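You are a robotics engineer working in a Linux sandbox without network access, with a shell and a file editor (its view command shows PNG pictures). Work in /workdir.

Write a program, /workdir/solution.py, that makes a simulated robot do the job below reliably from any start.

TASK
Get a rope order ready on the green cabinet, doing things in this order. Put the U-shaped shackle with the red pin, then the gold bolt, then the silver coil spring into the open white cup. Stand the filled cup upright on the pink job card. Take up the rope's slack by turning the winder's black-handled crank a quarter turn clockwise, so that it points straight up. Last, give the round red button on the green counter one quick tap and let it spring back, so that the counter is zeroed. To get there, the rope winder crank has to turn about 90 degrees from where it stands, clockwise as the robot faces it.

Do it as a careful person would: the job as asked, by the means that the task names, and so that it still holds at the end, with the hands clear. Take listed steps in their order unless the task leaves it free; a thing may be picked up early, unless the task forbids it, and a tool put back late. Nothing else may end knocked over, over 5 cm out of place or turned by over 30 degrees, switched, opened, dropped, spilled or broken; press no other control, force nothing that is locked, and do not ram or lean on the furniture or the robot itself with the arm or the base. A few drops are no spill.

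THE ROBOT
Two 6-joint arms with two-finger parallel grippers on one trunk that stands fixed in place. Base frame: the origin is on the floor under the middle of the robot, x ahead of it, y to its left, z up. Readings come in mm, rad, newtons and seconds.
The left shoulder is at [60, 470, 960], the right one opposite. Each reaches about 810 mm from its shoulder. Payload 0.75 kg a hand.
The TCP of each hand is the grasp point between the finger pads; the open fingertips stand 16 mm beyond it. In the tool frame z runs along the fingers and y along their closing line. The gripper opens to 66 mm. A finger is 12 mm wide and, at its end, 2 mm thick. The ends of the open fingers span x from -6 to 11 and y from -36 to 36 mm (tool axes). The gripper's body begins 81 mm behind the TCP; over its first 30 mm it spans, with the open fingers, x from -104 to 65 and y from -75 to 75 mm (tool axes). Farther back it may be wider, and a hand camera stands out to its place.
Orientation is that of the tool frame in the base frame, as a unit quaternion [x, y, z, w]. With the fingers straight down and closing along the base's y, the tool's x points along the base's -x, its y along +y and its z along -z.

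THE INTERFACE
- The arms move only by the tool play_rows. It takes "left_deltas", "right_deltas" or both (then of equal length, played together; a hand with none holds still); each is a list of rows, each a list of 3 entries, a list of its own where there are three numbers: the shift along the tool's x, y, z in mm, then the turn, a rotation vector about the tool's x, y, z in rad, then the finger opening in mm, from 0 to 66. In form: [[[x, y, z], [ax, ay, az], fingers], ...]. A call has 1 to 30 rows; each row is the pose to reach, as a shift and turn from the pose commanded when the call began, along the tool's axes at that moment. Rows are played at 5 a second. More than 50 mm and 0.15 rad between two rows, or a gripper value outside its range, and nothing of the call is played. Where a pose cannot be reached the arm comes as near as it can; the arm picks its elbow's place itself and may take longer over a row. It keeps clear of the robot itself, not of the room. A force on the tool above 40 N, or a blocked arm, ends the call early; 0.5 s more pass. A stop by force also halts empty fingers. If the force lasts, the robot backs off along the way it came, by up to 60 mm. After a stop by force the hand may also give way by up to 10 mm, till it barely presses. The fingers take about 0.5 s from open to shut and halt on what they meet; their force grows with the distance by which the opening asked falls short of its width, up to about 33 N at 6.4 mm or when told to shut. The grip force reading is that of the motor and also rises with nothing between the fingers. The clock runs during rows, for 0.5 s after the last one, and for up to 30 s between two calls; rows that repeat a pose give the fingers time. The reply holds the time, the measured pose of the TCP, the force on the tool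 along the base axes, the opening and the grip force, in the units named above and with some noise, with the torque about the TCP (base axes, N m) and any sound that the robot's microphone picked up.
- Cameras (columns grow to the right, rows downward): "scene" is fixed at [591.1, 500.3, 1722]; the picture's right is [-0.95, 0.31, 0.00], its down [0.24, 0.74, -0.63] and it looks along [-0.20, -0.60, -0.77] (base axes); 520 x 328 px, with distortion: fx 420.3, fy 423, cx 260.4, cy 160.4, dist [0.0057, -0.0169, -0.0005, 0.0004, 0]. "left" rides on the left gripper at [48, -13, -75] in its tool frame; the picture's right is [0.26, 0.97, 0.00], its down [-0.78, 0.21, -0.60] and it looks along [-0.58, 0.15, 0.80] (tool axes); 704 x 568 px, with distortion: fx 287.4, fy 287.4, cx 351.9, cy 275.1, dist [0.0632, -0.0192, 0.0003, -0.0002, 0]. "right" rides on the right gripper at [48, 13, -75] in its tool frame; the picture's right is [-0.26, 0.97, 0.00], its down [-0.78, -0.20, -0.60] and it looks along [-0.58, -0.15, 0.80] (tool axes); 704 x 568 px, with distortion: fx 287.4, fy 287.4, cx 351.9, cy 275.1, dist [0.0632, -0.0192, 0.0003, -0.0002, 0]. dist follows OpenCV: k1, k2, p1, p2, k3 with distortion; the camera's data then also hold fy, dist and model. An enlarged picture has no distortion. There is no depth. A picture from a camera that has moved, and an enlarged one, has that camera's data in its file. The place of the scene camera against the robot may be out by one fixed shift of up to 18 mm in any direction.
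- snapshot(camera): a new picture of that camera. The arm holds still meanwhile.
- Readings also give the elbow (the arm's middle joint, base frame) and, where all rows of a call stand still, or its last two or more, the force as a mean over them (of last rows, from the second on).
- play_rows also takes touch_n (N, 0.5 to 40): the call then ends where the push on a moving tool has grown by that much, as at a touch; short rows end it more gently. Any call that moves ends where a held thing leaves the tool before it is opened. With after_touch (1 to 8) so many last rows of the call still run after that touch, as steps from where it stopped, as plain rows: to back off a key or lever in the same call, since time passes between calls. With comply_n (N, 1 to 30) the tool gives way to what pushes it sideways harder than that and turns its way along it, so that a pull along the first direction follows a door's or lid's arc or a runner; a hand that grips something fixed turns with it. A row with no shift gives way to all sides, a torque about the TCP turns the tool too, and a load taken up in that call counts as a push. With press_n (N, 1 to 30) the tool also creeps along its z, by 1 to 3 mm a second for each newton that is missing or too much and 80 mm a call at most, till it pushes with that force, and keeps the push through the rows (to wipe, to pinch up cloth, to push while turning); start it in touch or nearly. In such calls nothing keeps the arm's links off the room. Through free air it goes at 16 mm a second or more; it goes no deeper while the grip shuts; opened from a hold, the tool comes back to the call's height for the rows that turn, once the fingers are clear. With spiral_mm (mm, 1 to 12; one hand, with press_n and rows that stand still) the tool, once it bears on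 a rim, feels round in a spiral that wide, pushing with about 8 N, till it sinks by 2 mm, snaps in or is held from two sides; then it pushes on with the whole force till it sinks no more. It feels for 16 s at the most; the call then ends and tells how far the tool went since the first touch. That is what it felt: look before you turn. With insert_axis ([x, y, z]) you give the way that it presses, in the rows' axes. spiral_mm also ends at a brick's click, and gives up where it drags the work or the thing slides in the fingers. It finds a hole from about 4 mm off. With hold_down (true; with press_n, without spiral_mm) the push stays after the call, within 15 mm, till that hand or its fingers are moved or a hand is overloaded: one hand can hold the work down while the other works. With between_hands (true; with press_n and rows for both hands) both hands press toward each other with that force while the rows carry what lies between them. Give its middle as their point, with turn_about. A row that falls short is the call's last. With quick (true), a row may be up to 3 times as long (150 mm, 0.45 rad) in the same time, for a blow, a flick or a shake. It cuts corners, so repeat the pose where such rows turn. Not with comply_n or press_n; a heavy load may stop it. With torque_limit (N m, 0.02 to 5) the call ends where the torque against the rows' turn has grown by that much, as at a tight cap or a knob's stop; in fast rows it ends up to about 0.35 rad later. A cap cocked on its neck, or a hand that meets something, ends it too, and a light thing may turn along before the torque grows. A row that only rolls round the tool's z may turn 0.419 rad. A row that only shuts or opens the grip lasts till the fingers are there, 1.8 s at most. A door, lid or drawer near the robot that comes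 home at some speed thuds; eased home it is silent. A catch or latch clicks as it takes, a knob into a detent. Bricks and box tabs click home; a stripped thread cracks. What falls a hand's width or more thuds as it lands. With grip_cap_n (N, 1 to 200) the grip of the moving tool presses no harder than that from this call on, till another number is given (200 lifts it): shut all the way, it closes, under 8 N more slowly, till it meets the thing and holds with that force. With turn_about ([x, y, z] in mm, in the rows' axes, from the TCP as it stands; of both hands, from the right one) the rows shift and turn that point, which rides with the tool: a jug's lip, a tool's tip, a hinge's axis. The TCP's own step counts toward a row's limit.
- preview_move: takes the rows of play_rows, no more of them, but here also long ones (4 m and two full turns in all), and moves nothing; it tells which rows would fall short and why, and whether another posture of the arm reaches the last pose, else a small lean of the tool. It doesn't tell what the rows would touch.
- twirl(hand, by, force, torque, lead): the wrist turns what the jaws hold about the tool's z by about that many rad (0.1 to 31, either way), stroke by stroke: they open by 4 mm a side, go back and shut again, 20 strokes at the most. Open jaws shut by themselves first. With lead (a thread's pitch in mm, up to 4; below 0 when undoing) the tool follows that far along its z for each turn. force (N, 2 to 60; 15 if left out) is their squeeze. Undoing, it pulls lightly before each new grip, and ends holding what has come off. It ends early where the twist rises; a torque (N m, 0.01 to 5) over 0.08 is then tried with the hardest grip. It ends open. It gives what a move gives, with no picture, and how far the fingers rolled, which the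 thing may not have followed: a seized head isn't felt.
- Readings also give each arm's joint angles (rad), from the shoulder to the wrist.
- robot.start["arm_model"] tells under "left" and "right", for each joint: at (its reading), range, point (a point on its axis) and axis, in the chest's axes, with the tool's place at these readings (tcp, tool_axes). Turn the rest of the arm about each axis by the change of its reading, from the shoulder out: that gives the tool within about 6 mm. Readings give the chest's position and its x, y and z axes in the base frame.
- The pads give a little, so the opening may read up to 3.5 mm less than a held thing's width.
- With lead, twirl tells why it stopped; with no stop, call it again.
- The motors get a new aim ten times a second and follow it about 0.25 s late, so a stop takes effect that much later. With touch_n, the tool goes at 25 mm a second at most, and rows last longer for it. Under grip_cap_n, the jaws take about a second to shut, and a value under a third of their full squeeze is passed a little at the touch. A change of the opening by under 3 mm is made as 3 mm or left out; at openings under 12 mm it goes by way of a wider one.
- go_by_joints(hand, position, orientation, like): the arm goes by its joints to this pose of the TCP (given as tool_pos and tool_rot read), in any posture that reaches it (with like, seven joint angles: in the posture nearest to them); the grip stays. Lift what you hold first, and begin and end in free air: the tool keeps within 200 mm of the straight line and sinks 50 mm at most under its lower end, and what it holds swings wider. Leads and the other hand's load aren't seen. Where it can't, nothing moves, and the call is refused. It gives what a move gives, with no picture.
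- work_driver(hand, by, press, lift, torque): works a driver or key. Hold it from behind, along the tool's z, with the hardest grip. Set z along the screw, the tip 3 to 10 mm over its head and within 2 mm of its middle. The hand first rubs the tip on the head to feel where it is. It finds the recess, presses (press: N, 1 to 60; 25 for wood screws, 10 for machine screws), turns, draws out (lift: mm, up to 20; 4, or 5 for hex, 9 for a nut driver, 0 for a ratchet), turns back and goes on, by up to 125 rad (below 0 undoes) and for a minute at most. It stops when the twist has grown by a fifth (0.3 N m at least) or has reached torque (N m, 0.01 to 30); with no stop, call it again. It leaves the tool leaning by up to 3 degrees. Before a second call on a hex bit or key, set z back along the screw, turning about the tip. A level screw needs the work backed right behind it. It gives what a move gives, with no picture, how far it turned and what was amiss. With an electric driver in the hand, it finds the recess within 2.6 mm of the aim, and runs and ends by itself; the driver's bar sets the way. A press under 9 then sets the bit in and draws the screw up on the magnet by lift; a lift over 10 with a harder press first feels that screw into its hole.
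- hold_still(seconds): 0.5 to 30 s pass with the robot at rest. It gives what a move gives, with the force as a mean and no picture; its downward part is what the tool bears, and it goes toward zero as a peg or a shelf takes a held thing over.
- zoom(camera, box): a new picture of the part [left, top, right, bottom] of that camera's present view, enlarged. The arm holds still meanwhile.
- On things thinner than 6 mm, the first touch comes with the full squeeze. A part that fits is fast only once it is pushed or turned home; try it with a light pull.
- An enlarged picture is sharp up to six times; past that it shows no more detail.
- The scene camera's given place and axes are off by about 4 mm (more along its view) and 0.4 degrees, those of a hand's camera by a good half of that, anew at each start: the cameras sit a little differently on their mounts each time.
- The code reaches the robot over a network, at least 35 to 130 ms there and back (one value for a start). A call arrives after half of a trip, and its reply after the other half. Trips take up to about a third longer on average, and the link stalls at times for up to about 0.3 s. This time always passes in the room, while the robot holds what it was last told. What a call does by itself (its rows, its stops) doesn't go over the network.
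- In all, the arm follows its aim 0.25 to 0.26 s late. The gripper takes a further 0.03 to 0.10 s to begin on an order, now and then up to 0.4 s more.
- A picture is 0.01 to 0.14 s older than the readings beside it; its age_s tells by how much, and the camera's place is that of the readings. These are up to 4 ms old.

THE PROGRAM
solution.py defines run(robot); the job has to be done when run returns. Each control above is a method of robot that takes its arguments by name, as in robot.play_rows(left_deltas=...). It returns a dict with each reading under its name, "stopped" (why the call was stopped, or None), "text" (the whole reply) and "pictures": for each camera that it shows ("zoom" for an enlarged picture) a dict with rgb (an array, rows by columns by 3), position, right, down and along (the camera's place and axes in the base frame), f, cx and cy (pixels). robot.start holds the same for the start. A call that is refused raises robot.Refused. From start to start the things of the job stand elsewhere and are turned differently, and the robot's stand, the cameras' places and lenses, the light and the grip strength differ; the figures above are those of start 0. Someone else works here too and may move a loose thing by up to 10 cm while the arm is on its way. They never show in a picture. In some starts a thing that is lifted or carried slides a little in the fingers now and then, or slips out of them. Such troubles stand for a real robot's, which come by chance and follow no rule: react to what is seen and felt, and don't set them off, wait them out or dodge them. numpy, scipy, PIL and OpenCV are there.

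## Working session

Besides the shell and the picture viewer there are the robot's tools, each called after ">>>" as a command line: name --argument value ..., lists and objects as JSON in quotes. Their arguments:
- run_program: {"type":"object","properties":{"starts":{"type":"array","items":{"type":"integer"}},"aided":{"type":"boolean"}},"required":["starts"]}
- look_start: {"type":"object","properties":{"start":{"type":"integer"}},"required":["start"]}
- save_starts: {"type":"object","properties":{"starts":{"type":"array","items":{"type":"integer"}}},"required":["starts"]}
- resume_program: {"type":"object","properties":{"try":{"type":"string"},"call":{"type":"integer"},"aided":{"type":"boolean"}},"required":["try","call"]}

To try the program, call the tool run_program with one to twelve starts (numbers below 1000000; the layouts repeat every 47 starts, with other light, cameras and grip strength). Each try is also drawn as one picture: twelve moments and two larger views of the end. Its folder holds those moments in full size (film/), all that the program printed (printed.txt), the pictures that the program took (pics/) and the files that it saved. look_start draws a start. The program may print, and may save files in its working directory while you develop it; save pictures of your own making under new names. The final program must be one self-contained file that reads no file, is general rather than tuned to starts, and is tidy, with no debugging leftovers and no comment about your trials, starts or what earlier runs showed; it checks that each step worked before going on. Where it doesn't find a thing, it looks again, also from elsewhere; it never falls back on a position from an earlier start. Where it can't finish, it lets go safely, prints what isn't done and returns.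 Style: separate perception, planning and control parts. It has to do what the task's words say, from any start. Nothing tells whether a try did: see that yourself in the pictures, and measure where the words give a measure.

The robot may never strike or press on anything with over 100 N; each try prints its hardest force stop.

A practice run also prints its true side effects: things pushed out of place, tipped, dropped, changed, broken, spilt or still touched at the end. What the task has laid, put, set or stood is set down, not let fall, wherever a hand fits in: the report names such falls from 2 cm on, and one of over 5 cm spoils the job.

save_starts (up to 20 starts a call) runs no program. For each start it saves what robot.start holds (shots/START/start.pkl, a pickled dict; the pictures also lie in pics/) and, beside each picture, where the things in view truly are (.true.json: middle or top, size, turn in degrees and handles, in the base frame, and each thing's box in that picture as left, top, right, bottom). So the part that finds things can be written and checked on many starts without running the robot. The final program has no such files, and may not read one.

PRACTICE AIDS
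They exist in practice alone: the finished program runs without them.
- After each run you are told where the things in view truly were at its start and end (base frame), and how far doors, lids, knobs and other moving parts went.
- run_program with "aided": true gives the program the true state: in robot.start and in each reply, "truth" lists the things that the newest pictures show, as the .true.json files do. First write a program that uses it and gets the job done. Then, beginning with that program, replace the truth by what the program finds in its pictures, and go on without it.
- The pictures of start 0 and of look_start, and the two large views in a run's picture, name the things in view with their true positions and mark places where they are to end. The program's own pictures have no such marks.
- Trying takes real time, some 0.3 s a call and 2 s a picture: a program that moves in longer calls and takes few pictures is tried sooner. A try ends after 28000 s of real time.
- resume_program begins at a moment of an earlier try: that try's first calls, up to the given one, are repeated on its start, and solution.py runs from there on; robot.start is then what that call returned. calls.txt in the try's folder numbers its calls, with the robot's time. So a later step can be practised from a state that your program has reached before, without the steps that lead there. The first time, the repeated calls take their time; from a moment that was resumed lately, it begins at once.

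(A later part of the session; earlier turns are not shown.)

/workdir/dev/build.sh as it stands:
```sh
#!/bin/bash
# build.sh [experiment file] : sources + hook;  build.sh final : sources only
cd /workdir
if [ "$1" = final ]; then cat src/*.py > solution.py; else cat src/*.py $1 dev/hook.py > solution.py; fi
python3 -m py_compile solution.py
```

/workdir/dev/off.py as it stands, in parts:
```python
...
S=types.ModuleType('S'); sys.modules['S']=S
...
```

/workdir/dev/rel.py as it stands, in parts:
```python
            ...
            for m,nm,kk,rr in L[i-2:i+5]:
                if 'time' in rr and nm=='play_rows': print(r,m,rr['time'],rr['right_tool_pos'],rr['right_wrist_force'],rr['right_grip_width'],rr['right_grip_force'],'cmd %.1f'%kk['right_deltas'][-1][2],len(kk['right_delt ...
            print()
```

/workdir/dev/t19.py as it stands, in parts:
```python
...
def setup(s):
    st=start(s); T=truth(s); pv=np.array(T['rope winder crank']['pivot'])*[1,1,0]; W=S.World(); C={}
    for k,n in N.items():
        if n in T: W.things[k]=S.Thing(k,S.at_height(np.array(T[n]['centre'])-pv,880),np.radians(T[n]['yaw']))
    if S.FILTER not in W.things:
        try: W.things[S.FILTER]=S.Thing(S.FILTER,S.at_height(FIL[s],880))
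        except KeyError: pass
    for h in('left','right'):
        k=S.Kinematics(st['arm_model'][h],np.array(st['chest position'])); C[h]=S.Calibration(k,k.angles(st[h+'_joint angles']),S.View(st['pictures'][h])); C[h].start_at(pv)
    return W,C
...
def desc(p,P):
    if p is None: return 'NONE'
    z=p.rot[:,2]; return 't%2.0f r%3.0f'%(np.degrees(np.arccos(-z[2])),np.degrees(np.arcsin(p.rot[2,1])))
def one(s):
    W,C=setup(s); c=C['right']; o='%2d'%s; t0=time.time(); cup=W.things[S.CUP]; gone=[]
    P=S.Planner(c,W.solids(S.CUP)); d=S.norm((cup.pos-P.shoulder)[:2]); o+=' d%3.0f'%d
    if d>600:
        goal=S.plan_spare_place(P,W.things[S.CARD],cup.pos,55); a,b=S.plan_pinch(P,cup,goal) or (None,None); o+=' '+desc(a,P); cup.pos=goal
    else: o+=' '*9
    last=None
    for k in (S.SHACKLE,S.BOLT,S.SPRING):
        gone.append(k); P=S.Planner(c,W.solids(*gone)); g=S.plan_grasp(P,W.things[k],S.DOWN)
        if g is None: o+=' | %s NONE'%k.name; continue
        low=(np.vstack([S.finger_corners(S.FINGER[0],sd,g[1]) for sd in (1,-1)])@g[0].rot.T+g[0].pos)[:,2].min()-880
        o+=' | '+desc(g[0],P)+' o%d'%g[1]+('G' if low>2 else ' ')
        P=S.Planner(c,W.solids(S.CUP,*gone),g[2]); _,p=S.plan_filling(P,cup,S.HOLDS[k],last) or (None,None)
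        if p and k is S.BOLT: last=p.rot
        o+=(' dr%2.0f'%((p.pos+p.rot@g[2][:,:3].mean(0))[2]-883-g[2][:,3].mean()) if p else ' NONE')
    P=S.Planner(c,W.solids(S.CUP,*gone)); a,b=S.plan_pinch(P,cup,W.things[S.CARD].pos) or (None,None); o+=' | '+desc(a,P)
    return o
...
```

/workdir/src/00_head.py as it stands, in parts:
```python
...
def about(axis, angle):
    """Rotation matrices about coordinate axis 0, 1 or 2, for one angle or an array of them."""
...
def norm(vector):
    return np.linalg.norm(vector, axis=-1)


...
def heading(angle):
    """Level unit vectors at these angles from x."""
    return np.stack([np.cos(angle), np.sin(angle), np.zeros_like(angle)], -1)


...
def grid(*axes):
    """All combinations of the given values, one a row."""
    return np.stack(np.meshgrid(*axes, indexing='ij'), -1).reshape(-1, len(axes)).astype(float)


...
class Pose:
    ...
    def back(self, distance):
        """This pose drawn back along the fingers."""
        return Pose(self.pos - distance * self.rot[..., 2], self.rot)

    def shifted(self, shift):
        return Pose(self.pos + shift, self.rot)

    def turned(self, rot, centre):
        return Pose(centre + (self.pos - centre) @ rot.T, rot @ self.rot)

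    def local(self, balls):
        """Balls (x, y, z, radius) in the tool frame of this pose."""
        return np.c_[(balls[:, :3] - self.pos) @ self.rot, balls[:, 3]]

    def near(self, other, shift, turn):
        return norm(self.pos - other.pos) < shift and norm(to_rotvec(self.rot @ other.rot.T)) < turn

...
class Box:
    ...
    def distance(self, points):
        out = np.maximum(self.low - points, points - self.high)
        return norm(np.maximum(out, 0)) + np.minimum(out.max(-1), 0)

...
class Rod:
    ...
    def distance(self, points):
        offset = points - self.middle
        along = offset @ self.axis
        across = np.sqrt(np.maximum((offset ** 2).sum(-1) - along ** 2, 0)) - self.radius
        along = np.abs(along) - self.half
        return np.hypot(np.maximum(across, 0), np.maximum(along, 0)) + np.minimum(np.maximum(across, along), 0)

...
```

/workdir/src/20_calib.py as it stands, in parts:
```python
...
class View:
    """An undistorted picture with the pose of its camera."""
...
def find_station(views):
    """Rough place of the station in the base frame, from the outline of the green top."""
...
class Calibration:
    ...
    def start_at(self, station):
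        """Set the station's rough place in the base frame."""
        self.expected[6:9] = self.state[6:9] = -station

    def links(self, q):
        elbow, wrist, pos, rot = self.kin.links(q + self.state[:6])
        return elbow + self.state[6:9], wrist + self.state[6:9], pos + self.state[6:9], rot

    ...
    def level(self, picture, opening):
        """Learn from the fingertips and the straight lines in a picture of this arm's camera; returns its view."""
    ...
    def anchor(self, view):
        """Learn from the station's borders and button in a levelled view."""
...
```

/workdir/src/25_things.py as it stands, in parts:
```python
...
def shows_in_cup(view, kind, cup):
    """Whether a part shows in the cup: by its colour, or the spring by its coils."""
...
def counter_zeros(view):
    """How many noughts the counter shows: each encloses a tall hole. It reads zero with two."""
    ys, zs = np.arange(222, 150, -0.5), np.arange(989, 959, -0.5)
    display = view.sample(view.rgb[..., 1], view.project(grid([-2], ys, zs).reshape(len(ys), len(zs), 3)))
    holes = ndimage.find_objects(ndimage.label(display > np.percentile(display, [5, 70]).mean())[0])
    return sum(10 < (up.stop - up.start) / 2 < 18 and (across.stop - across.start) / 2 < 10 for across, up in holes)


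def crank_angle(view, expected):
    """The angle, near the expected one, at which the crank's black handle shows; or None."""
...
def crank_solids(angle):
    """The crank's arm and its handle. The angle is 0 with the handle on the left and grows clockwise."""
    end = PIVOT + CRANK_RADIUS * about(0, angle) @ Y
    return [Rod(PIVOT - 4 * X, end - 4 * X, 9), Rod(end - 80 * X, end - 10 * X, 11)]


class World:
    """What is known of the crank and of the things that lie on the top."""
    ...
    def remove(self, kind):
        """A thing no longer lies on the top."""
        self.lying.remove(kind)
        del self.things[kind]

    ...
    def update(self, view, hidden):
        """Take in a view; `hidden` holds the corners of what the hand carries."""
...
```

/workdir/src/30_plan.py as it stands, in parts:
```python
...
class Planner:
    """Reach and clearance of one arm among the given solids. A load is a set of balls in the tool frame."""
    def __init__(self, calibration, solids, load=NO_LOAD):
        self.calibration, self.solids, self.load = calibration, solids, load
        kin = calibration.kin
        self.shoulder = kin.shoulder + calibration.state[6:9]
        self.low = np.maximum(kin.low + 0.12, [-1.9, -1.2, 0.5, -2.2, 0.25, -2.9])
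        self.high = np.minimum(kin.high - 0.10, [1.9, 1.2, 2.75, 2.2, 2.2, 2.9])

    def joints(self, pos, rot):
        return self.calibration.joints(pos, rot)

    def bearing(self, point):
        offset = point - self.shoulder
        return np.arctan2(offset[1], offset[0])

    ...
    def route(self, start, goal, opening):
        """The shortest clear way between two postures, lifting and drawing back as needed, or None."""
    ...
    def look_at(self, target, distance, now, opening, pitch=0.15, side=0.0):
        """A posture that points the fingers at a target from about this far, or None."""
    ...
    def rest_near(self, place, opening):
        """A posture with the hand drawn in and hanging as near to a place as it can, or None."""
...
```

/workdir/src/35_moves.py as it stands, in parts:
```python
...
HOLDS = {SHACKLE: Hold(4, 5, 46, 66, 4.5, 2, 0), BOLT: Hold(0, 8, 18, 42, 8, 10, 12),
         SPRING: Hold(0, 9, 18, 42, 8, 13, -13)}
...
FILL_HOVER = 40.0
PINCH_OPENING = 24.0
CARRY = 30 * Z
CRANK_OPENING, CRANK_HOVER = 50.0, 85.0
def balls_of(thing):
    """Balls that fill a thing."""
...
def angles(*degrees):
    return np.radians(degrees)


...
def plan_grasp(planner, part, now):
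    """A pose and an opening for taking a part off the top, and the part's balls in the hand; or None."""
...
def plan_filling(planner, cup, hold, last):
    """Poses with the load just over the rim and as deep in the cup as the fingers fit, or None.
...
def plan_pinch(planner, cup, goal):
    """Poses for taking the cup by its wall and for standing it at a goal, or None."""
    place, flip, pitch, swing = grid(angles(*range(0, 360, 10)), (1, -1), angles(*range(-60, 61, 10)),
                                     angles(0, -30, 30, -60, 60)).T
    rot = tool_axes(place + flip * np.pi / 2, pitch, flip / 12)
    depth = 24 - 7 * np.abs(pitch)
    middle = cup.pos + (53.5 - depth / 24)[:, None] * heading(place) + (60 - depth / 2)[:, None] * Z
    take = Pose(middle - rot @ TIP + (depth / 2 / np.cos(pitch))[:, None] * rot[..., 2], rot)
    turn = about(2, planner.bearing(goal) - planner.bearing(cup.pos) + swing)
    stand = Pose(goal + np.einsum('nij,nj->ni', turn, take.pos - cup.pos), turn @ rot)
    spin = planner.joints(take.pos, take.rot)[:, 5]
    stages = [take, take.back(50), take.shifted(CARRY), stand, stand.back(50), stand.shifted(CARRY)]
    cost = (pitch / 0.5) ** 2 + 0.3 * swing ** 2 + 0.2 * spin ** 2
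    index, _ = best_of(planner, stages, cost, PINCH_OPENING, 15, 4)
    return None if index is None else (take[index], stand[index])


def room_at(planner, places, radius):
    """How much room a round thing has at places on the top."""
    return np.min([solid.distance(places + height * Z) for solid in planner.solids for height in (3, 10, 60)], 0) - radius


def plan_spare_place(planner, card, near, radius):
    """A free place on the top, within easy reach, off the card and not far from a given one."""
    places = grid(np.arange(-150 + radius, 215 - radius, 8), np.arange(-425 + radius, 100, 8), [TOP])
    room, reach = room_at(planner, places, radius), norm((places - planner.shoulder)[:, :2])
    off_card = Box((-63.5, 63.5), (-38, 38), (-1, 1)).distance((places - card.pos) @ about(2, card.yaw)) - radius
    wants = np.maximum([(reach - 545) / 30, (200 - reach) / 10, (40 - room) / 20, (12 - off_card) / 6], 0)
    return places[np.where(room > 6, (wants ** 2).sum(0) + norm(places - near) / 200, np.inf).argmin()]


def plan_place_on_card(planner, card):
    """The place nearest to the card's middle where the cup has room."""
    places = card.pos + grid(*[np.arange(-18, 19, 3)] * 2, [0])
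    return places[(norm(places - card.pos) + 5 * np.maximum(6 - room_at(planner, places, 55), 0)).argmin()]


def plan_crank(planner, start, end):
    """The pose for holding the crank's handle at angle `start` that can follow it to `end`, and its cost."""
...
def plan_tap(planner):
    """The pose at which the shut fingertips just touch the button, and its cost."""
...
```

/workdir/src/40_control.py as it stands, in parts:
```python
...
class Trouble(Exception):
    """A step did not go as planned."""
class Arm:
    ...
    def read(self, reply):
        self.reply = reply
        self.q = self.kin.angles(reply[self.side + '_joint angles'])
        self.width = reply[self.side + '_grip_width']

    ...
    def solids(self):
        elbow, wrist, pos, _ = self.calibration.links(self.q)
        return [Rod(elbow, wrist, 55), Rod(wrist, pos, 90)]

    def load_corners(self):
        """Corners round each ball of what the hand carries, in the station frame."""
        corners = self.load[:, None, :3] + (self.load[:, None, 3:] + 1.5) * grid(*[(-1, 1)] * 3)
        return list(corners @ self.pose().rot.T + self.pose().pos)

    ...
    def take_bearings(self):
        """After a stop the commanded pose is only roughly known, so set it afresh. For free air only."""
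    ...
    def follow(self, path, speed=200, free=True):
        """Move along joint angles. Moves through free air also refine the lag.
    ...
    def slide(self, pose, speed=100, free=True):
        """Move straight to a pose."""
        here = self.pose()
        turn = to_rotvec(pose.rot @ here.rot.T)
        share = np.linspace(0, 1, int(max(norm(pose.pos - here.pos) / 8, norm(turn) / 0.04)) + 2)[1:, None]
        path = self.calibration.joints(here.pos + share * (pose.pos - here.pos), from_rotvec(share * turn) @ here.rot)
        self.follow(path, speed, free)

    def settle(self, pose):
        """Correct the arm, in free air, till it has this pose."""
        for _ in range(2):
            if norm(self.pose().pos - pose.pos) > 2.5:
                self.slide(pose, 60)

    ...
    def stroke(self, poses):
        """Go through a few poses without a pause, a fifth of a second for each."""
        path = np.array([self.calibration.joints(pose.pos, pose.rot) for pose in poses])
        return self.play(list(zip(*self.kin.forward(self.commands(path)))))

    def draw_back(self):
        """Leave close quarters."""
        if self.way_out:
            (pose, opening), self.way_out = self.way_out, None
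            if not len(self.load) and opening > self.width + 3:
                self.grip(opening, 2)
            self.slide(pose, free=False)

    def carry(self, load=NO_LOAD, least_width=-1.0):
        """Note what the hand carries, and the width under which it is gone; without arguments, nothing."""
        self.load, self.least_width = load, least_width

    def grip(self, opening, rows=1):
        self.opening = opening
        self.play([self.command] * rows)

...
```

```bash
cd /workdir; cp -r src /tmp/src_v1; cat > src/50_task.py <<'E'
# ======================================================================================
# The job
# ======================================================================================
def required(value, complaint):
    if value is None:
        raise Trouble(complaint)
    return value


class Worker:
    """Moving about, looking, taking up and putting down, with one arm at work while the other rests."""
    # Looks as x, y, distance, pitch, turn to the side and height: over the top, into its corners, at the winder.
    SURVEY = [(-80, -300, 280, 0.1, 0), (90, -330, 280, 0.3, -0.3), (-80, -100, 260, 0.2, 0.3)]
    SEARCH = [(90, -200, 260, 0.3, 0.1), (-140, -380, 200, 0, -0.3), (-140, -220, 200, 0, 0),
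              (-130, -20, 200, 0.2, 0.3), (0, -380, 200, 0.1, 0), (0, -200, 200, 0.1, 0),
              (170, -380, 220, 0.3, -0.2), (-110, 130, 260, 0.6, 0.3)]
    AT_WINDER = [(-30, 170, 230, 0.6, 0, 920), (-20, 40, 230, 0.6, 0.2, 950)]
    RESTS = {'left': np.array([-220, 340, 1130]), 'right': np.array([-220, -380, 1130])}

    def __init__(self, robot):
        self.robot, self.world = robot, World()
        self.left, self.right = Arm(robot, 'left'), Arm(robot, 'right')
        self.arm = self.right
        self.held = None        # the thing in the hand as it lay, and the pose and opening that took it

    def other(self):
        return self.left if self.arm is self.right else self.right

    def planner(self, *without):
        return Planner(self.arm.calibration, self.world.solids(*without) + self.other().solids(), self.arm.load)

    def travel(self, q, speed=200):
        """Go through free air to a posture."""
        arm = self.arm
        arm.take_bearings()
        path = None if q is None else self.planner().route(arm.q, q, arm.width)
        arm.at_rest = False
        arm.follow(required(path, f'there is no clear way for the {arm.side} arm'), speed)

    def go_to(self, pose, speed=200):
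        self.travel(self.arm.calibration.joints(pose.pos, pose.rot), speed)

    def rest(self):
        if not self.arm.at_rest:
            self.travel(self.planner().rest_near(self.RESTS[self.arm.side], self.arm.width))
            self.arm.at_rest = True

    def change_to(self, arm, looks=()):
        """Go on with this arm, which gets its bearings from some looks."""
        if arm is not self.arm:
            self.rest()
            self.arm = arm
        for look in looks:
            if self.aim(*look):
                self.look()

    def aim(self, x, y, distance, pitch=0.1, side=0.0, z=TOP):
        """Point the hand's camera at a place, past what the hand carries; False if no posture does."""
        planner, target = self.planner(), np.array([x, y, z], float)
        if self.held:
            target += 0.35 * distance * heading(planner.bearing(target))
        else:
            self.arm.opening = WIDE_OPEN
        q = planner.look_at(target, distance, self.arm.q, WIDE_OPEN, pitch, side)
        if q is not None:
            self.travel(q)
        return q is not None

    def look(self):
        view = self.arm.look()
        self.arm.calibration.anchor(view)
        self.world.update(view, self.arm.load_corners())
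        return view

    def find_bearings(self):
        """Find the station, and survey the top with the right hand."""
        arms, pictures, right = (self.left, self.right), self.robot.start['pictures'], self.right.calibration
        scene = View(pictures['scene'])
        first = [arm.calibration.level(pictures[arm.side], WIDE_OPEN) for arm in arms]
        station = find_station([scene] + first)
        for arm in arms:
            arm.calibration.start_at(station)
        self.arm, self.left.at_rest = self.left, self.left.pose().pos[1] > 250
        self.change_to(self.right)
        views = first[1:] + [self.right.look() for look in self.SURVEY if self.aim(*look)]
        right.start_at(np.zeros(3))
        for view in views:
            right.place(view)
        right.start_at(find_station([scene] + views))
        for view in views[::-1]:
            right.anchor(view)
        self.left.calibration.start_at(-right.state[6:9])
        for view in views:
            right.place(view)
            self.world.update(view, [])
        self.search(FILTER)

    def search(self, kind):
        """A thing as it lies, looked for from place to place if that is not known well; None if it is not found."""
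        things = self.world.things

        def known():
            return kind in things and things[kind].error < KNOWN

        def looks():
            for look in [None] + self.SURVEY[:1] + self.SEARCH + self.SURVEY[1:]:
                if look:
                    yield look
                if kind in things and (not look or kind in self.world.in_sight):
                    yield *things[kind].pos[:2] - [25, 0], 230
                    yield *things[kind].pos[:2], 190, 0.1, 0.5

        for look in looks():
            if known():
                break
            if self.aim(*look):
                self.look()
        return things[kind] if known() else None

    def know(self, kind):
        return required(self.search(kind), f'the {kind.name} was not found')

    def approach(self, kind, plan, distance):
        """Hover over a thing, and see that it is still there. plan(thing) gives a pose and more, as is returned."""
        def planned(thing):
            return required(plan(thing), f'the {kind.name} is out of reach')

        unseen = None
        for _ in range(5):
            thing = self.know(kind)
            self.go_to(planned(thing)[0].back(distance))
            self.look()
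            now = self.world.things[kind]
            hidden_again = unseen is not None and norm(now.pos - unseen) < 10 and now.error < LOST
            if kind not in self.world.in_sight and not hidden_again:
                unseen, now.error = now.pos, max(now.error, DOUBTFUL)
            elif norm(now.pos - thing.pos) < 20 and now.error < KNOWN:
                final = planned(now)
                if not final[0].back(distance).near(self.arm.pose(), 25, 0.3):
                    self.go_to(final[0].back(distance))
                return final
        raise Trouble(f'the {kind.name} is not seen from near by')

    def take(self, kind, pose, opening, load):
        """Reach down, close on a thing and lift it. The grip's width tells whether it is held."""
        arm, thing = self.arm, self.world.things[kind]
        least, most = (0.6, 9) if kind is CUP else (0.45 * HOLDS[kind].width, HOLDS[kind].width + 9)
        thing.error = DOUBTFUL
        arm.opening, arm.way_out = opening, (pose.back(60), opening)
        arm.slide(pose.back(50))
        arm.slide(pose.back(32))
        arm.settle(pose.back(32))
        arm.reach(pose, 50)
        error = arm.pose().pos - pose.pos
        arm.grip(0, 3)
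        print(' take', kind.name, error, arm.width)
        if not least < arm.width < most:
            raise Trouble(f'the fingers missed the {kind.name}')
        self.world.remove(kind)
        self.held, arm.way_out = (thing, pose, opening), None
        arm.carry(load, least)
        arm.slide(pose.shifted(CARRY) if kind is CUP else pose.back(45), 60, free=False)

    def give_up_hold(self):
        """Note that what the hand held lies about under it from now on."""
        pose = self.arm.pose()
        self.world.add(self.held[0].kind, pose.pos + pose.rot @ self.arm.load[:, :3].mean(0))
        self.held = None
        self.arm.carry()

    def put_down(self, pose):
        """Set what the hand holds down on the top, with the tool at this pose, and draw back."""
        arm, opening = self.arm, self.held[2]
        self.go_to(pose.shifted(CARRY), 100)
        arm.way_out = (pose.shifted(CARRY), opening)
        arm.reach(pose, 30)
        self.give_up_hold()
        arm.way_out = (pose.back(60), opening)
        arm.draw_back()

    def spare_place(self, thing):
        """A free place for a thing within easy reach of the right arm."""
        return plan_spare_place(self.planner(thing.kind), self.world.things.get(CARD), thing.pos,
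                                self.right.calibration.shoulder())

    def put_aside(self):
        thing, pose, _ = self.held
        planner, place = self.planner(), self.spare_place(thing)
        turn = about(2, planner.bearing(place) - planner.bearing(thing.pos))
        self.put_down(pose.turned(turn, thing.pos).shifted(place - thing.pos))

    def let_go(self):
        """After trouble, get the hand clear, and set down what it still holds."""
        if self.held and self.arm.width < self.arm.least_width:
            self.give_up_hold()
        self.arm.draw_back()
        if self.held:
            self.put_aside()


class Job(Worker):
    """The steps of the job. Each checks its result, and can be begun again after trouble."""
    EASY_REACH = 600
    UPRIGHT = np.pi / 2

    def __init__(self, robot):
        super().__init__(robot)
        self.last_filling = None
        self.winder_arm = None
        self.tap_depth = 13.0

    def grasp(self, part):
        return plan_grasp(self.planner(part.kind), part, self.arm.pose().rot)

    def move_cup(self, goal):
        take, stand, load = self.approach(CUP, lambda cup: plan_pinch(self.planner(CUP), cup, goal), 85)
        self.take(CUP, take, PINCH_OPENING, load)
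        self.put_down(stand)
        self.aim(*goal[:2], 170)
        self.look()

    def bring_cup_near(self):
        """The fingers only fit into the cup from nearly straight above, so it must not stand too far away."""
        for _ in range(2):
            self.change_to(self.right)
            cup = self.know(CUP)
            if norm((cup.pos - self.planner().shoulder)[:2]) < self.EASY_REACH:
                return
            for kind in list(self.world.lying):
                if kind is not FILTER:
                    self.search(kind)
            if plan_pinch(self.planner(CUP), cup, self.spare_place(cup)) is None:
                self.change_to(self.left, self.AT_WINDER)
            self.move_cup(self.spare_place(cup))
        self.change_to(self.right)

    def bring_part_near(self, kind):
        """The left hand passes on a part that the right one cannot reach."""
        if self.grasp(self.know(kind)) is None:
            self.change_to(self.left, self.AT_WINDER)
            self.take(kind, *self.approach(kind, self.grasp, 60))
            self.put_aside()
            self.change_to(self.right)

    def lies_in_cup(self, kind, view=None):
        """Whether a part that left the fingers near the cup is in it; if so it is no longer sought on the top."""
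        part = self.world.things.get(kind)
        if part is None or part.error < KNOWN or norm(part.pos - self.know(CUP).pos) > 90:
            return False

        def views():
            if view and CUP in self.world.in_sight:
                yield view
            for shift, side in ((0, 0), (25, 0.6)):
                if self.aim(*self.know(CUP).pos[:2] + [shift, 0], 170, -0.1, side):
                    yield self.look()

        seen = any(shows_in_cup(each, kind, self.world.things[CUP]) for each in views())
        if seen or (norm(part.pos - self.know(CUP).pos) < 45 and not self.search(kind)):
            self.world.remove(kind)
            return True
        return False

    def put_in_cup(self, kind):
        arm, hold = self.right, HOLDS[kind]
        self.change_to(arm)
        if self.lies_in_cup(kind):
            return
        self.bring_cup_near()
        self.bring_part_near(kind)
        self.take(kind, *self.approach(kind, self.grasp, 60))
        above, inside = self.approach(CUP, lambda cup: plan_filling(self.planner(CUP), cup, hold, self.last_filling),
                                      FILL_HOVER)
        arm.slide(above)
        arm.way_out = (above, 0)
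        arm.reach(inside, 50)
        print(' fill', arm.pose().pos - inside.pos, arm.width, '%.2f' % arm.q[2])
        self.release_in_cup(hold)
        self.last_filling = inside.rot if hold.aside else None
        arm.draw_back()
        arm.opening = WIDE_OPEN
        arm.slide(above.back(FILL_HOVER))
        if not self.lies_in_cup(kind, self.look()):
            raise Trouble(f'the {kind.name} did not get into the cup')

    def release_in_cup(self, hold):
        """Open the fingers; where the cup's wall stops them, they close again and try higher up."""
        arm, width = self.arm, self.arm.width
        self.give_up_hold()
        for _ in range(4):
            arm.grip(width + hold.let_go, 2)
            if arm.width > arm.opening - 1.2:
                return
            print(' wedged', arm.width, arm.opening)
            arm.grip(width, 2)
            arm.slide(arm.pose().shifted(6 * Z), 40, free=False)

    def stand_cup_on_card(self):
        card = self.know(CARD)
        for tries_left in (3, 2, 1, 0):
            cup, goal = self.know(CUP), plan_place_on_card(self.planner(CUP), card)
            print(' card', cup.pos - card.pos, goal - card.pos)
            if norm(cup.pos - card.pos) < norm(goal - card.pos) + 14:
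                return
            if not tries_left:
                raise Trouble('the cup does not stand on the card')
            self.move_cup(goal)
            card = self.card_under_cup()

    def card_under_cup(self):
        """The card as it lies now. If it shows nowhere, the cup hides it where it was."""
        card = self.world.things[CARD]
        if CARD not in self.world.in_sight:
            card.error = max(card.error, DOUBTFUL)
        return required(self.search(CARD) or (card if card.error < LOST else None), 'the card was not found')

    def choose_winder_arm(self):
        """Choose the arm that reaches crank and button best."""
        def cost(arm):
            planner = Planner(arm.calibration, self.world.solids('crank'))
            return plan_crank(planner, self.world.crank, self.UPRIGHT)[1] + min(plan_tap(planner)[1], 5)

        self.change_to(min((self.left, self.right), key=cost), self.AT_WINDER)
        self.winder_arm = self.arm

    def see_crank(self):
        angle = crank_angle(self.look(), self.world.crank)
        if angle is not None:
            self.world.crank = angle

    def turn_crank(self):
        def plan():
            hold, _ = plan_crank(self.planner('crank'), self.world.crank, self.UPRIGHT)
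            return required(hold, 'the crank is out of reach')

        if not self.winder_arm:
            self.choose_winder_arm()
        self.arm.opening = WIDE_OPEN
        self.go_to(plan().back(CRANK_HOVER))
        self.see_crank()
        if abs(self.world.crank - self.UPRIGHT) > np.radians(5):
            hold = plan()
            if not hold.back(CRANK_HOVER).near(self.arm.pose(), 25, 0.3):
                self.go_to(hold.back(CRANK_HOVER))
            self.wind(hold)
            self.arm.grip(WIDE_OPEN)
            self.see_crank()
        if abs(self.world.crank - self.UPRIGHT) > np.radians(5):
            raise Trouble('the crank does not point up')

    def wind(self, hold):
        """Take the handle and turn it, further than planned by as much as the hand trails, till it is upright."""
        arm = self.arm
        start = commanded = self.world.crank
        arm.opening, arm.way_out = CRANK_OPENING, (hold.back(CRANK_HOVER), CRANK_OPENING)
        arm.slide(hold.back(55))
        arm.settle(hold.back(55))
        arm.slide(hold, 50)
        arm.grip(0, 3)
        if not 15 < arm.width < 30:
            raise Trouble('the fingers missed the crank')
        handle = arm.pose().local(np.array([[*crank_solids(start)[1].middle, 0]]))[0, :3]
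        try:
            for _ in range(4):
                missing = self.UPRIGHT - self.world.crank
                if abs(missing) < np.radians(1.5) or abs(commanded + missing - self.UPRIGHT) > 0.5:
                    break
                arc = [hold.turned(about(0, a - start), PIVOT) for a in np.linspace(commanded, commanded + missing, 20)]
                arm.follow(np.array([arm.calibration.joints(p.pos, p.rot) for p in arc[1:]]), 70, free=False)
                commanded += missing
                self.feel_crank(handle)
                print(' wound', np.degrees([commanded, self.world.crank]), arm.reply[arm.side + '_wrist_force'])
        finally:
            self.feel_crank(handle)
            arm.way_out = (hold.turned(about(0, self.world.crank - start), PIVOT).back(CRANK_HOVER), CRANK_OPENING)
        arm.slide(arm.pose(), free=False)
        arm.draw_back()

    def feel_crank(self, handle):
        """Take the crank's angle from where the hand holds its handle."""
        pose = self.arm.pose()
        _, y, z = pose.pos + pose.rot @ handle - PIVOT
        self.world.crank = np.arctan2(z, y)

    def tap_button(self):
        if plan_tap(self.planner())[0] is None:
            self.change_to(self.other(), self.AT_WINDER)
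        arm, touch = self.arm, required(plan_tap(self.planner())[0], 'the button is out of reach')
        arm.opening = WIDE_OPEN
        self.go_to(touch.back(70))
        before = counter_zeros(self.look())
        arm.opening, arm.way_out = 0, (touch.back(70), 0)
        arm.slide(touch.shifted(-40 * X))
        arm.slide(touch.shifted(-15 * X))
        arm.settle(touch.shifted(-15 * X))
        arm.stroke([touch.shifted(depth * X) for depth in (self.tap_depth, self.tap_depth, -12, -30)])
        clicked = 'click' in arm.reply['text']
        self.tap_depth = min(self.tap_depth + 5, 28)
        arm.draw_back()
        arm.grip(WIDE_OPEN, 2)
        after = counter_zeros(self.look())
        print(' tap', before, clicked, after)
        if not clicked and after < 2:
            raise Trouble('the counter is not zeroed')

    def attempt(self, step, tries):
        """Do a step, clearing the hands and beginning again after trouble. Returns the last trouble, or None."""
        last = None
        for _ in range(tries):
            try:
                self.let_go()
                return step()
            except (Trouble, self.robot.Refused) as trouble:
                print('Trouble:', trouble)
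                last = trouble
        return last


def run(robot):
    job = Job(robot)
    steps = [('find the station', job.find_bearings)]
    steps += [(f'put the {kind.name} into the cup', lambda kind=kind: job.put_in_cup(kind)) for kind in HOLDS]
    steps += [('stand the cup on the card', job.stand_cup_on_card), ('turn the crank up', job.turn_crank),
              ('tap the button', job.tap_button)]
    for number, (_, step) in enumerate(steps):
        if job.attempt(step, 6):
            print('Not done:', '; '.join(name for name, _ in steps[number:]))
            break
    if job.attempt(job.rest, 3):
        print('Not done: draw the hand back')
E
python3 - <<'E'
def sub(f,a,b):
    s=open(f).read(); assert s.count(a)==1,(f,a,s.count(a)); open(f,'w').write(s.replace(a,b))
M='src/35_moves.py'
s=open(M).read(); i=s.index('def plan_spare_place'); j=s.index('def plan_place_on_card')
s=s[:i]+'''def plan_spare_place(planner, card, now, shoulder):
    """A free place off the card, within easy reach of a shoulder, to which the planner's arm can take a thing."""
    places = grid(np.arange(-95, 160, 8), np.arange(-370, 100, 8), [TOP])
    room, reach = room_at(planner, places, 55), norm((places - shoulder)[:, :2])
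    further = norm((places - planner.shoulder)[:, :2]) - max(norm((now - planner.shoulder)[:2]) - 30, 545)
    wants = [(reach - 545) / 30, (200 - reach) / 10, further / 15, (40 - room) / 20]
    if card:
        wants.append((67 - Box((-63.5, 63.5), (-38, 38), (-1, 1)).distance((places - card.pos) @ about(2, card.yaw))) / 6)
    return places[np.where(room > 6, (np.maximum(wants, 0) ** 2).sum(0) + norm(places - now) / 200, np.inf).argmin()]


'''+s[j:]
open(M,'w').write(s)
sub(M,'"""Poses for taking the cup by its wall and for standing it at a goal, or None."""','"""Poses for taking the cup by its wall and for standing it at a goal, and its balls in the hand; or None."""')
sub(M,"    return None if index is None else (take[index], stand[index])","    return None if index is None else (take[index], stand[index], take[index].local(balls_of(cup)))")
sub(M,"grid(angles(*range(0, 360, 10)), (1, -1), angles(*range(-60, 61, 10)),\n                                     angles(0, -30, 30, -60, 60)).T",
      "grid(angles(*range(0, 360, 10)), (1, -1), angles(-55, *range(-50, 51, 10), 55, 60, -60),\n                                     angles(0, -30, 30, -60, 60)).T")
sub('src/30_plan.py',"self.shoulder = kin.shoulder + calibration.state[6:9]","self.shoulder = calibration.shoulder()")
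sub('src/20_calib.py',"    def links(self, q):\n","    def shoulder(self):\n        return self.kin.shoulder + self.state[6:9]\n\n    def links(self, q):\n")
sub('dev/t19.py',"goal=S.plan_spare_place(P,W.things[S.CARD],cup.pos,55); a,b=S.plan_pinch(P,cup,goal) or (None,None); o+=' '+desc(a,P); cup.pos=goal",
"""goal=S.plan_spare_place(P,W.things[S.CARD],cup.pos,c.shoulder()); a,b,_=S.plan_pinch(P,cup,goal) or (None,)*3
        if a is None:
            P=S.Planner(C['left'],W.solids(S.CUP)); goal=S.plan_spare_place(P,W.things[S.CARD],cup.pos,c.shoulder()); a,b,_=S.plan_pinch(P,cup,goal) or (None,)*3; o+=' L %s'%goal
        o+=' '+desc(a,P); cup.pos=goal""")
sub('dev/t19.py',"a,b=S.plan_pinch(P,cup,W.things[S.CARD].pos) or (None,None)","a,b,_=S.plan_pinch(P,cup,W.things[S.CARD].pos) or (None,)*3")
E
cd dev; OMP_NUM_THREADS=1 OPENBLAS_NUM_THREADS=1 python3 t19.py "[0,6,8,9,18,30,40,46]"; ./build.sh
```

```text
 0 d692 t40 r -5 | t 0 r  0 o66  dr17 | t 0 r  0 o42  dr14 | t10 r  0 o42  dr15 | t11 r -5
 6 d723 t50 r -5 | t10 r  0 o66  dr19 | t 0 r  0 o42  dr14 | t14 r-10 o42  dr13 | t11 r  5
 8 d589          | t 0 r  0 o66  dr23 | t 0 r  0 o42  dr16 | t10 r  0 o42  dr17 | t11 r -5
 9 d693 t40 r -5 | t 0 r  0 o66  dr23 | t 0 r  0 o42  dr14 | t44 r 20 o34  dr18 | t11 r -5
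18 d718 t50 r -5 | t 0 r  0 o66  dr17 | t 0 r  0 o42  dr14 | t10 r  0 o42  dr15 | t11 r  5
30 d712 t50 r -5 | t 0 r  0 o66  dr19 | t40 r  0 o42  dr20 | t20 r 20 o34  dr13 | t11 r -5
40 d793 L [ -79. -338.  880.] t55 r  5 | t30 r  0 o66  dr17 | t10 r  0 o42  dr10 | t51 r 10 o42  dr22 | t11 r -5
46 d707 t50 r -5 | t30 r  0 o66  dr15 | t14 r-10 o42  dr10 | t30 r  0 o42  dr17 | t 5 r -5
```

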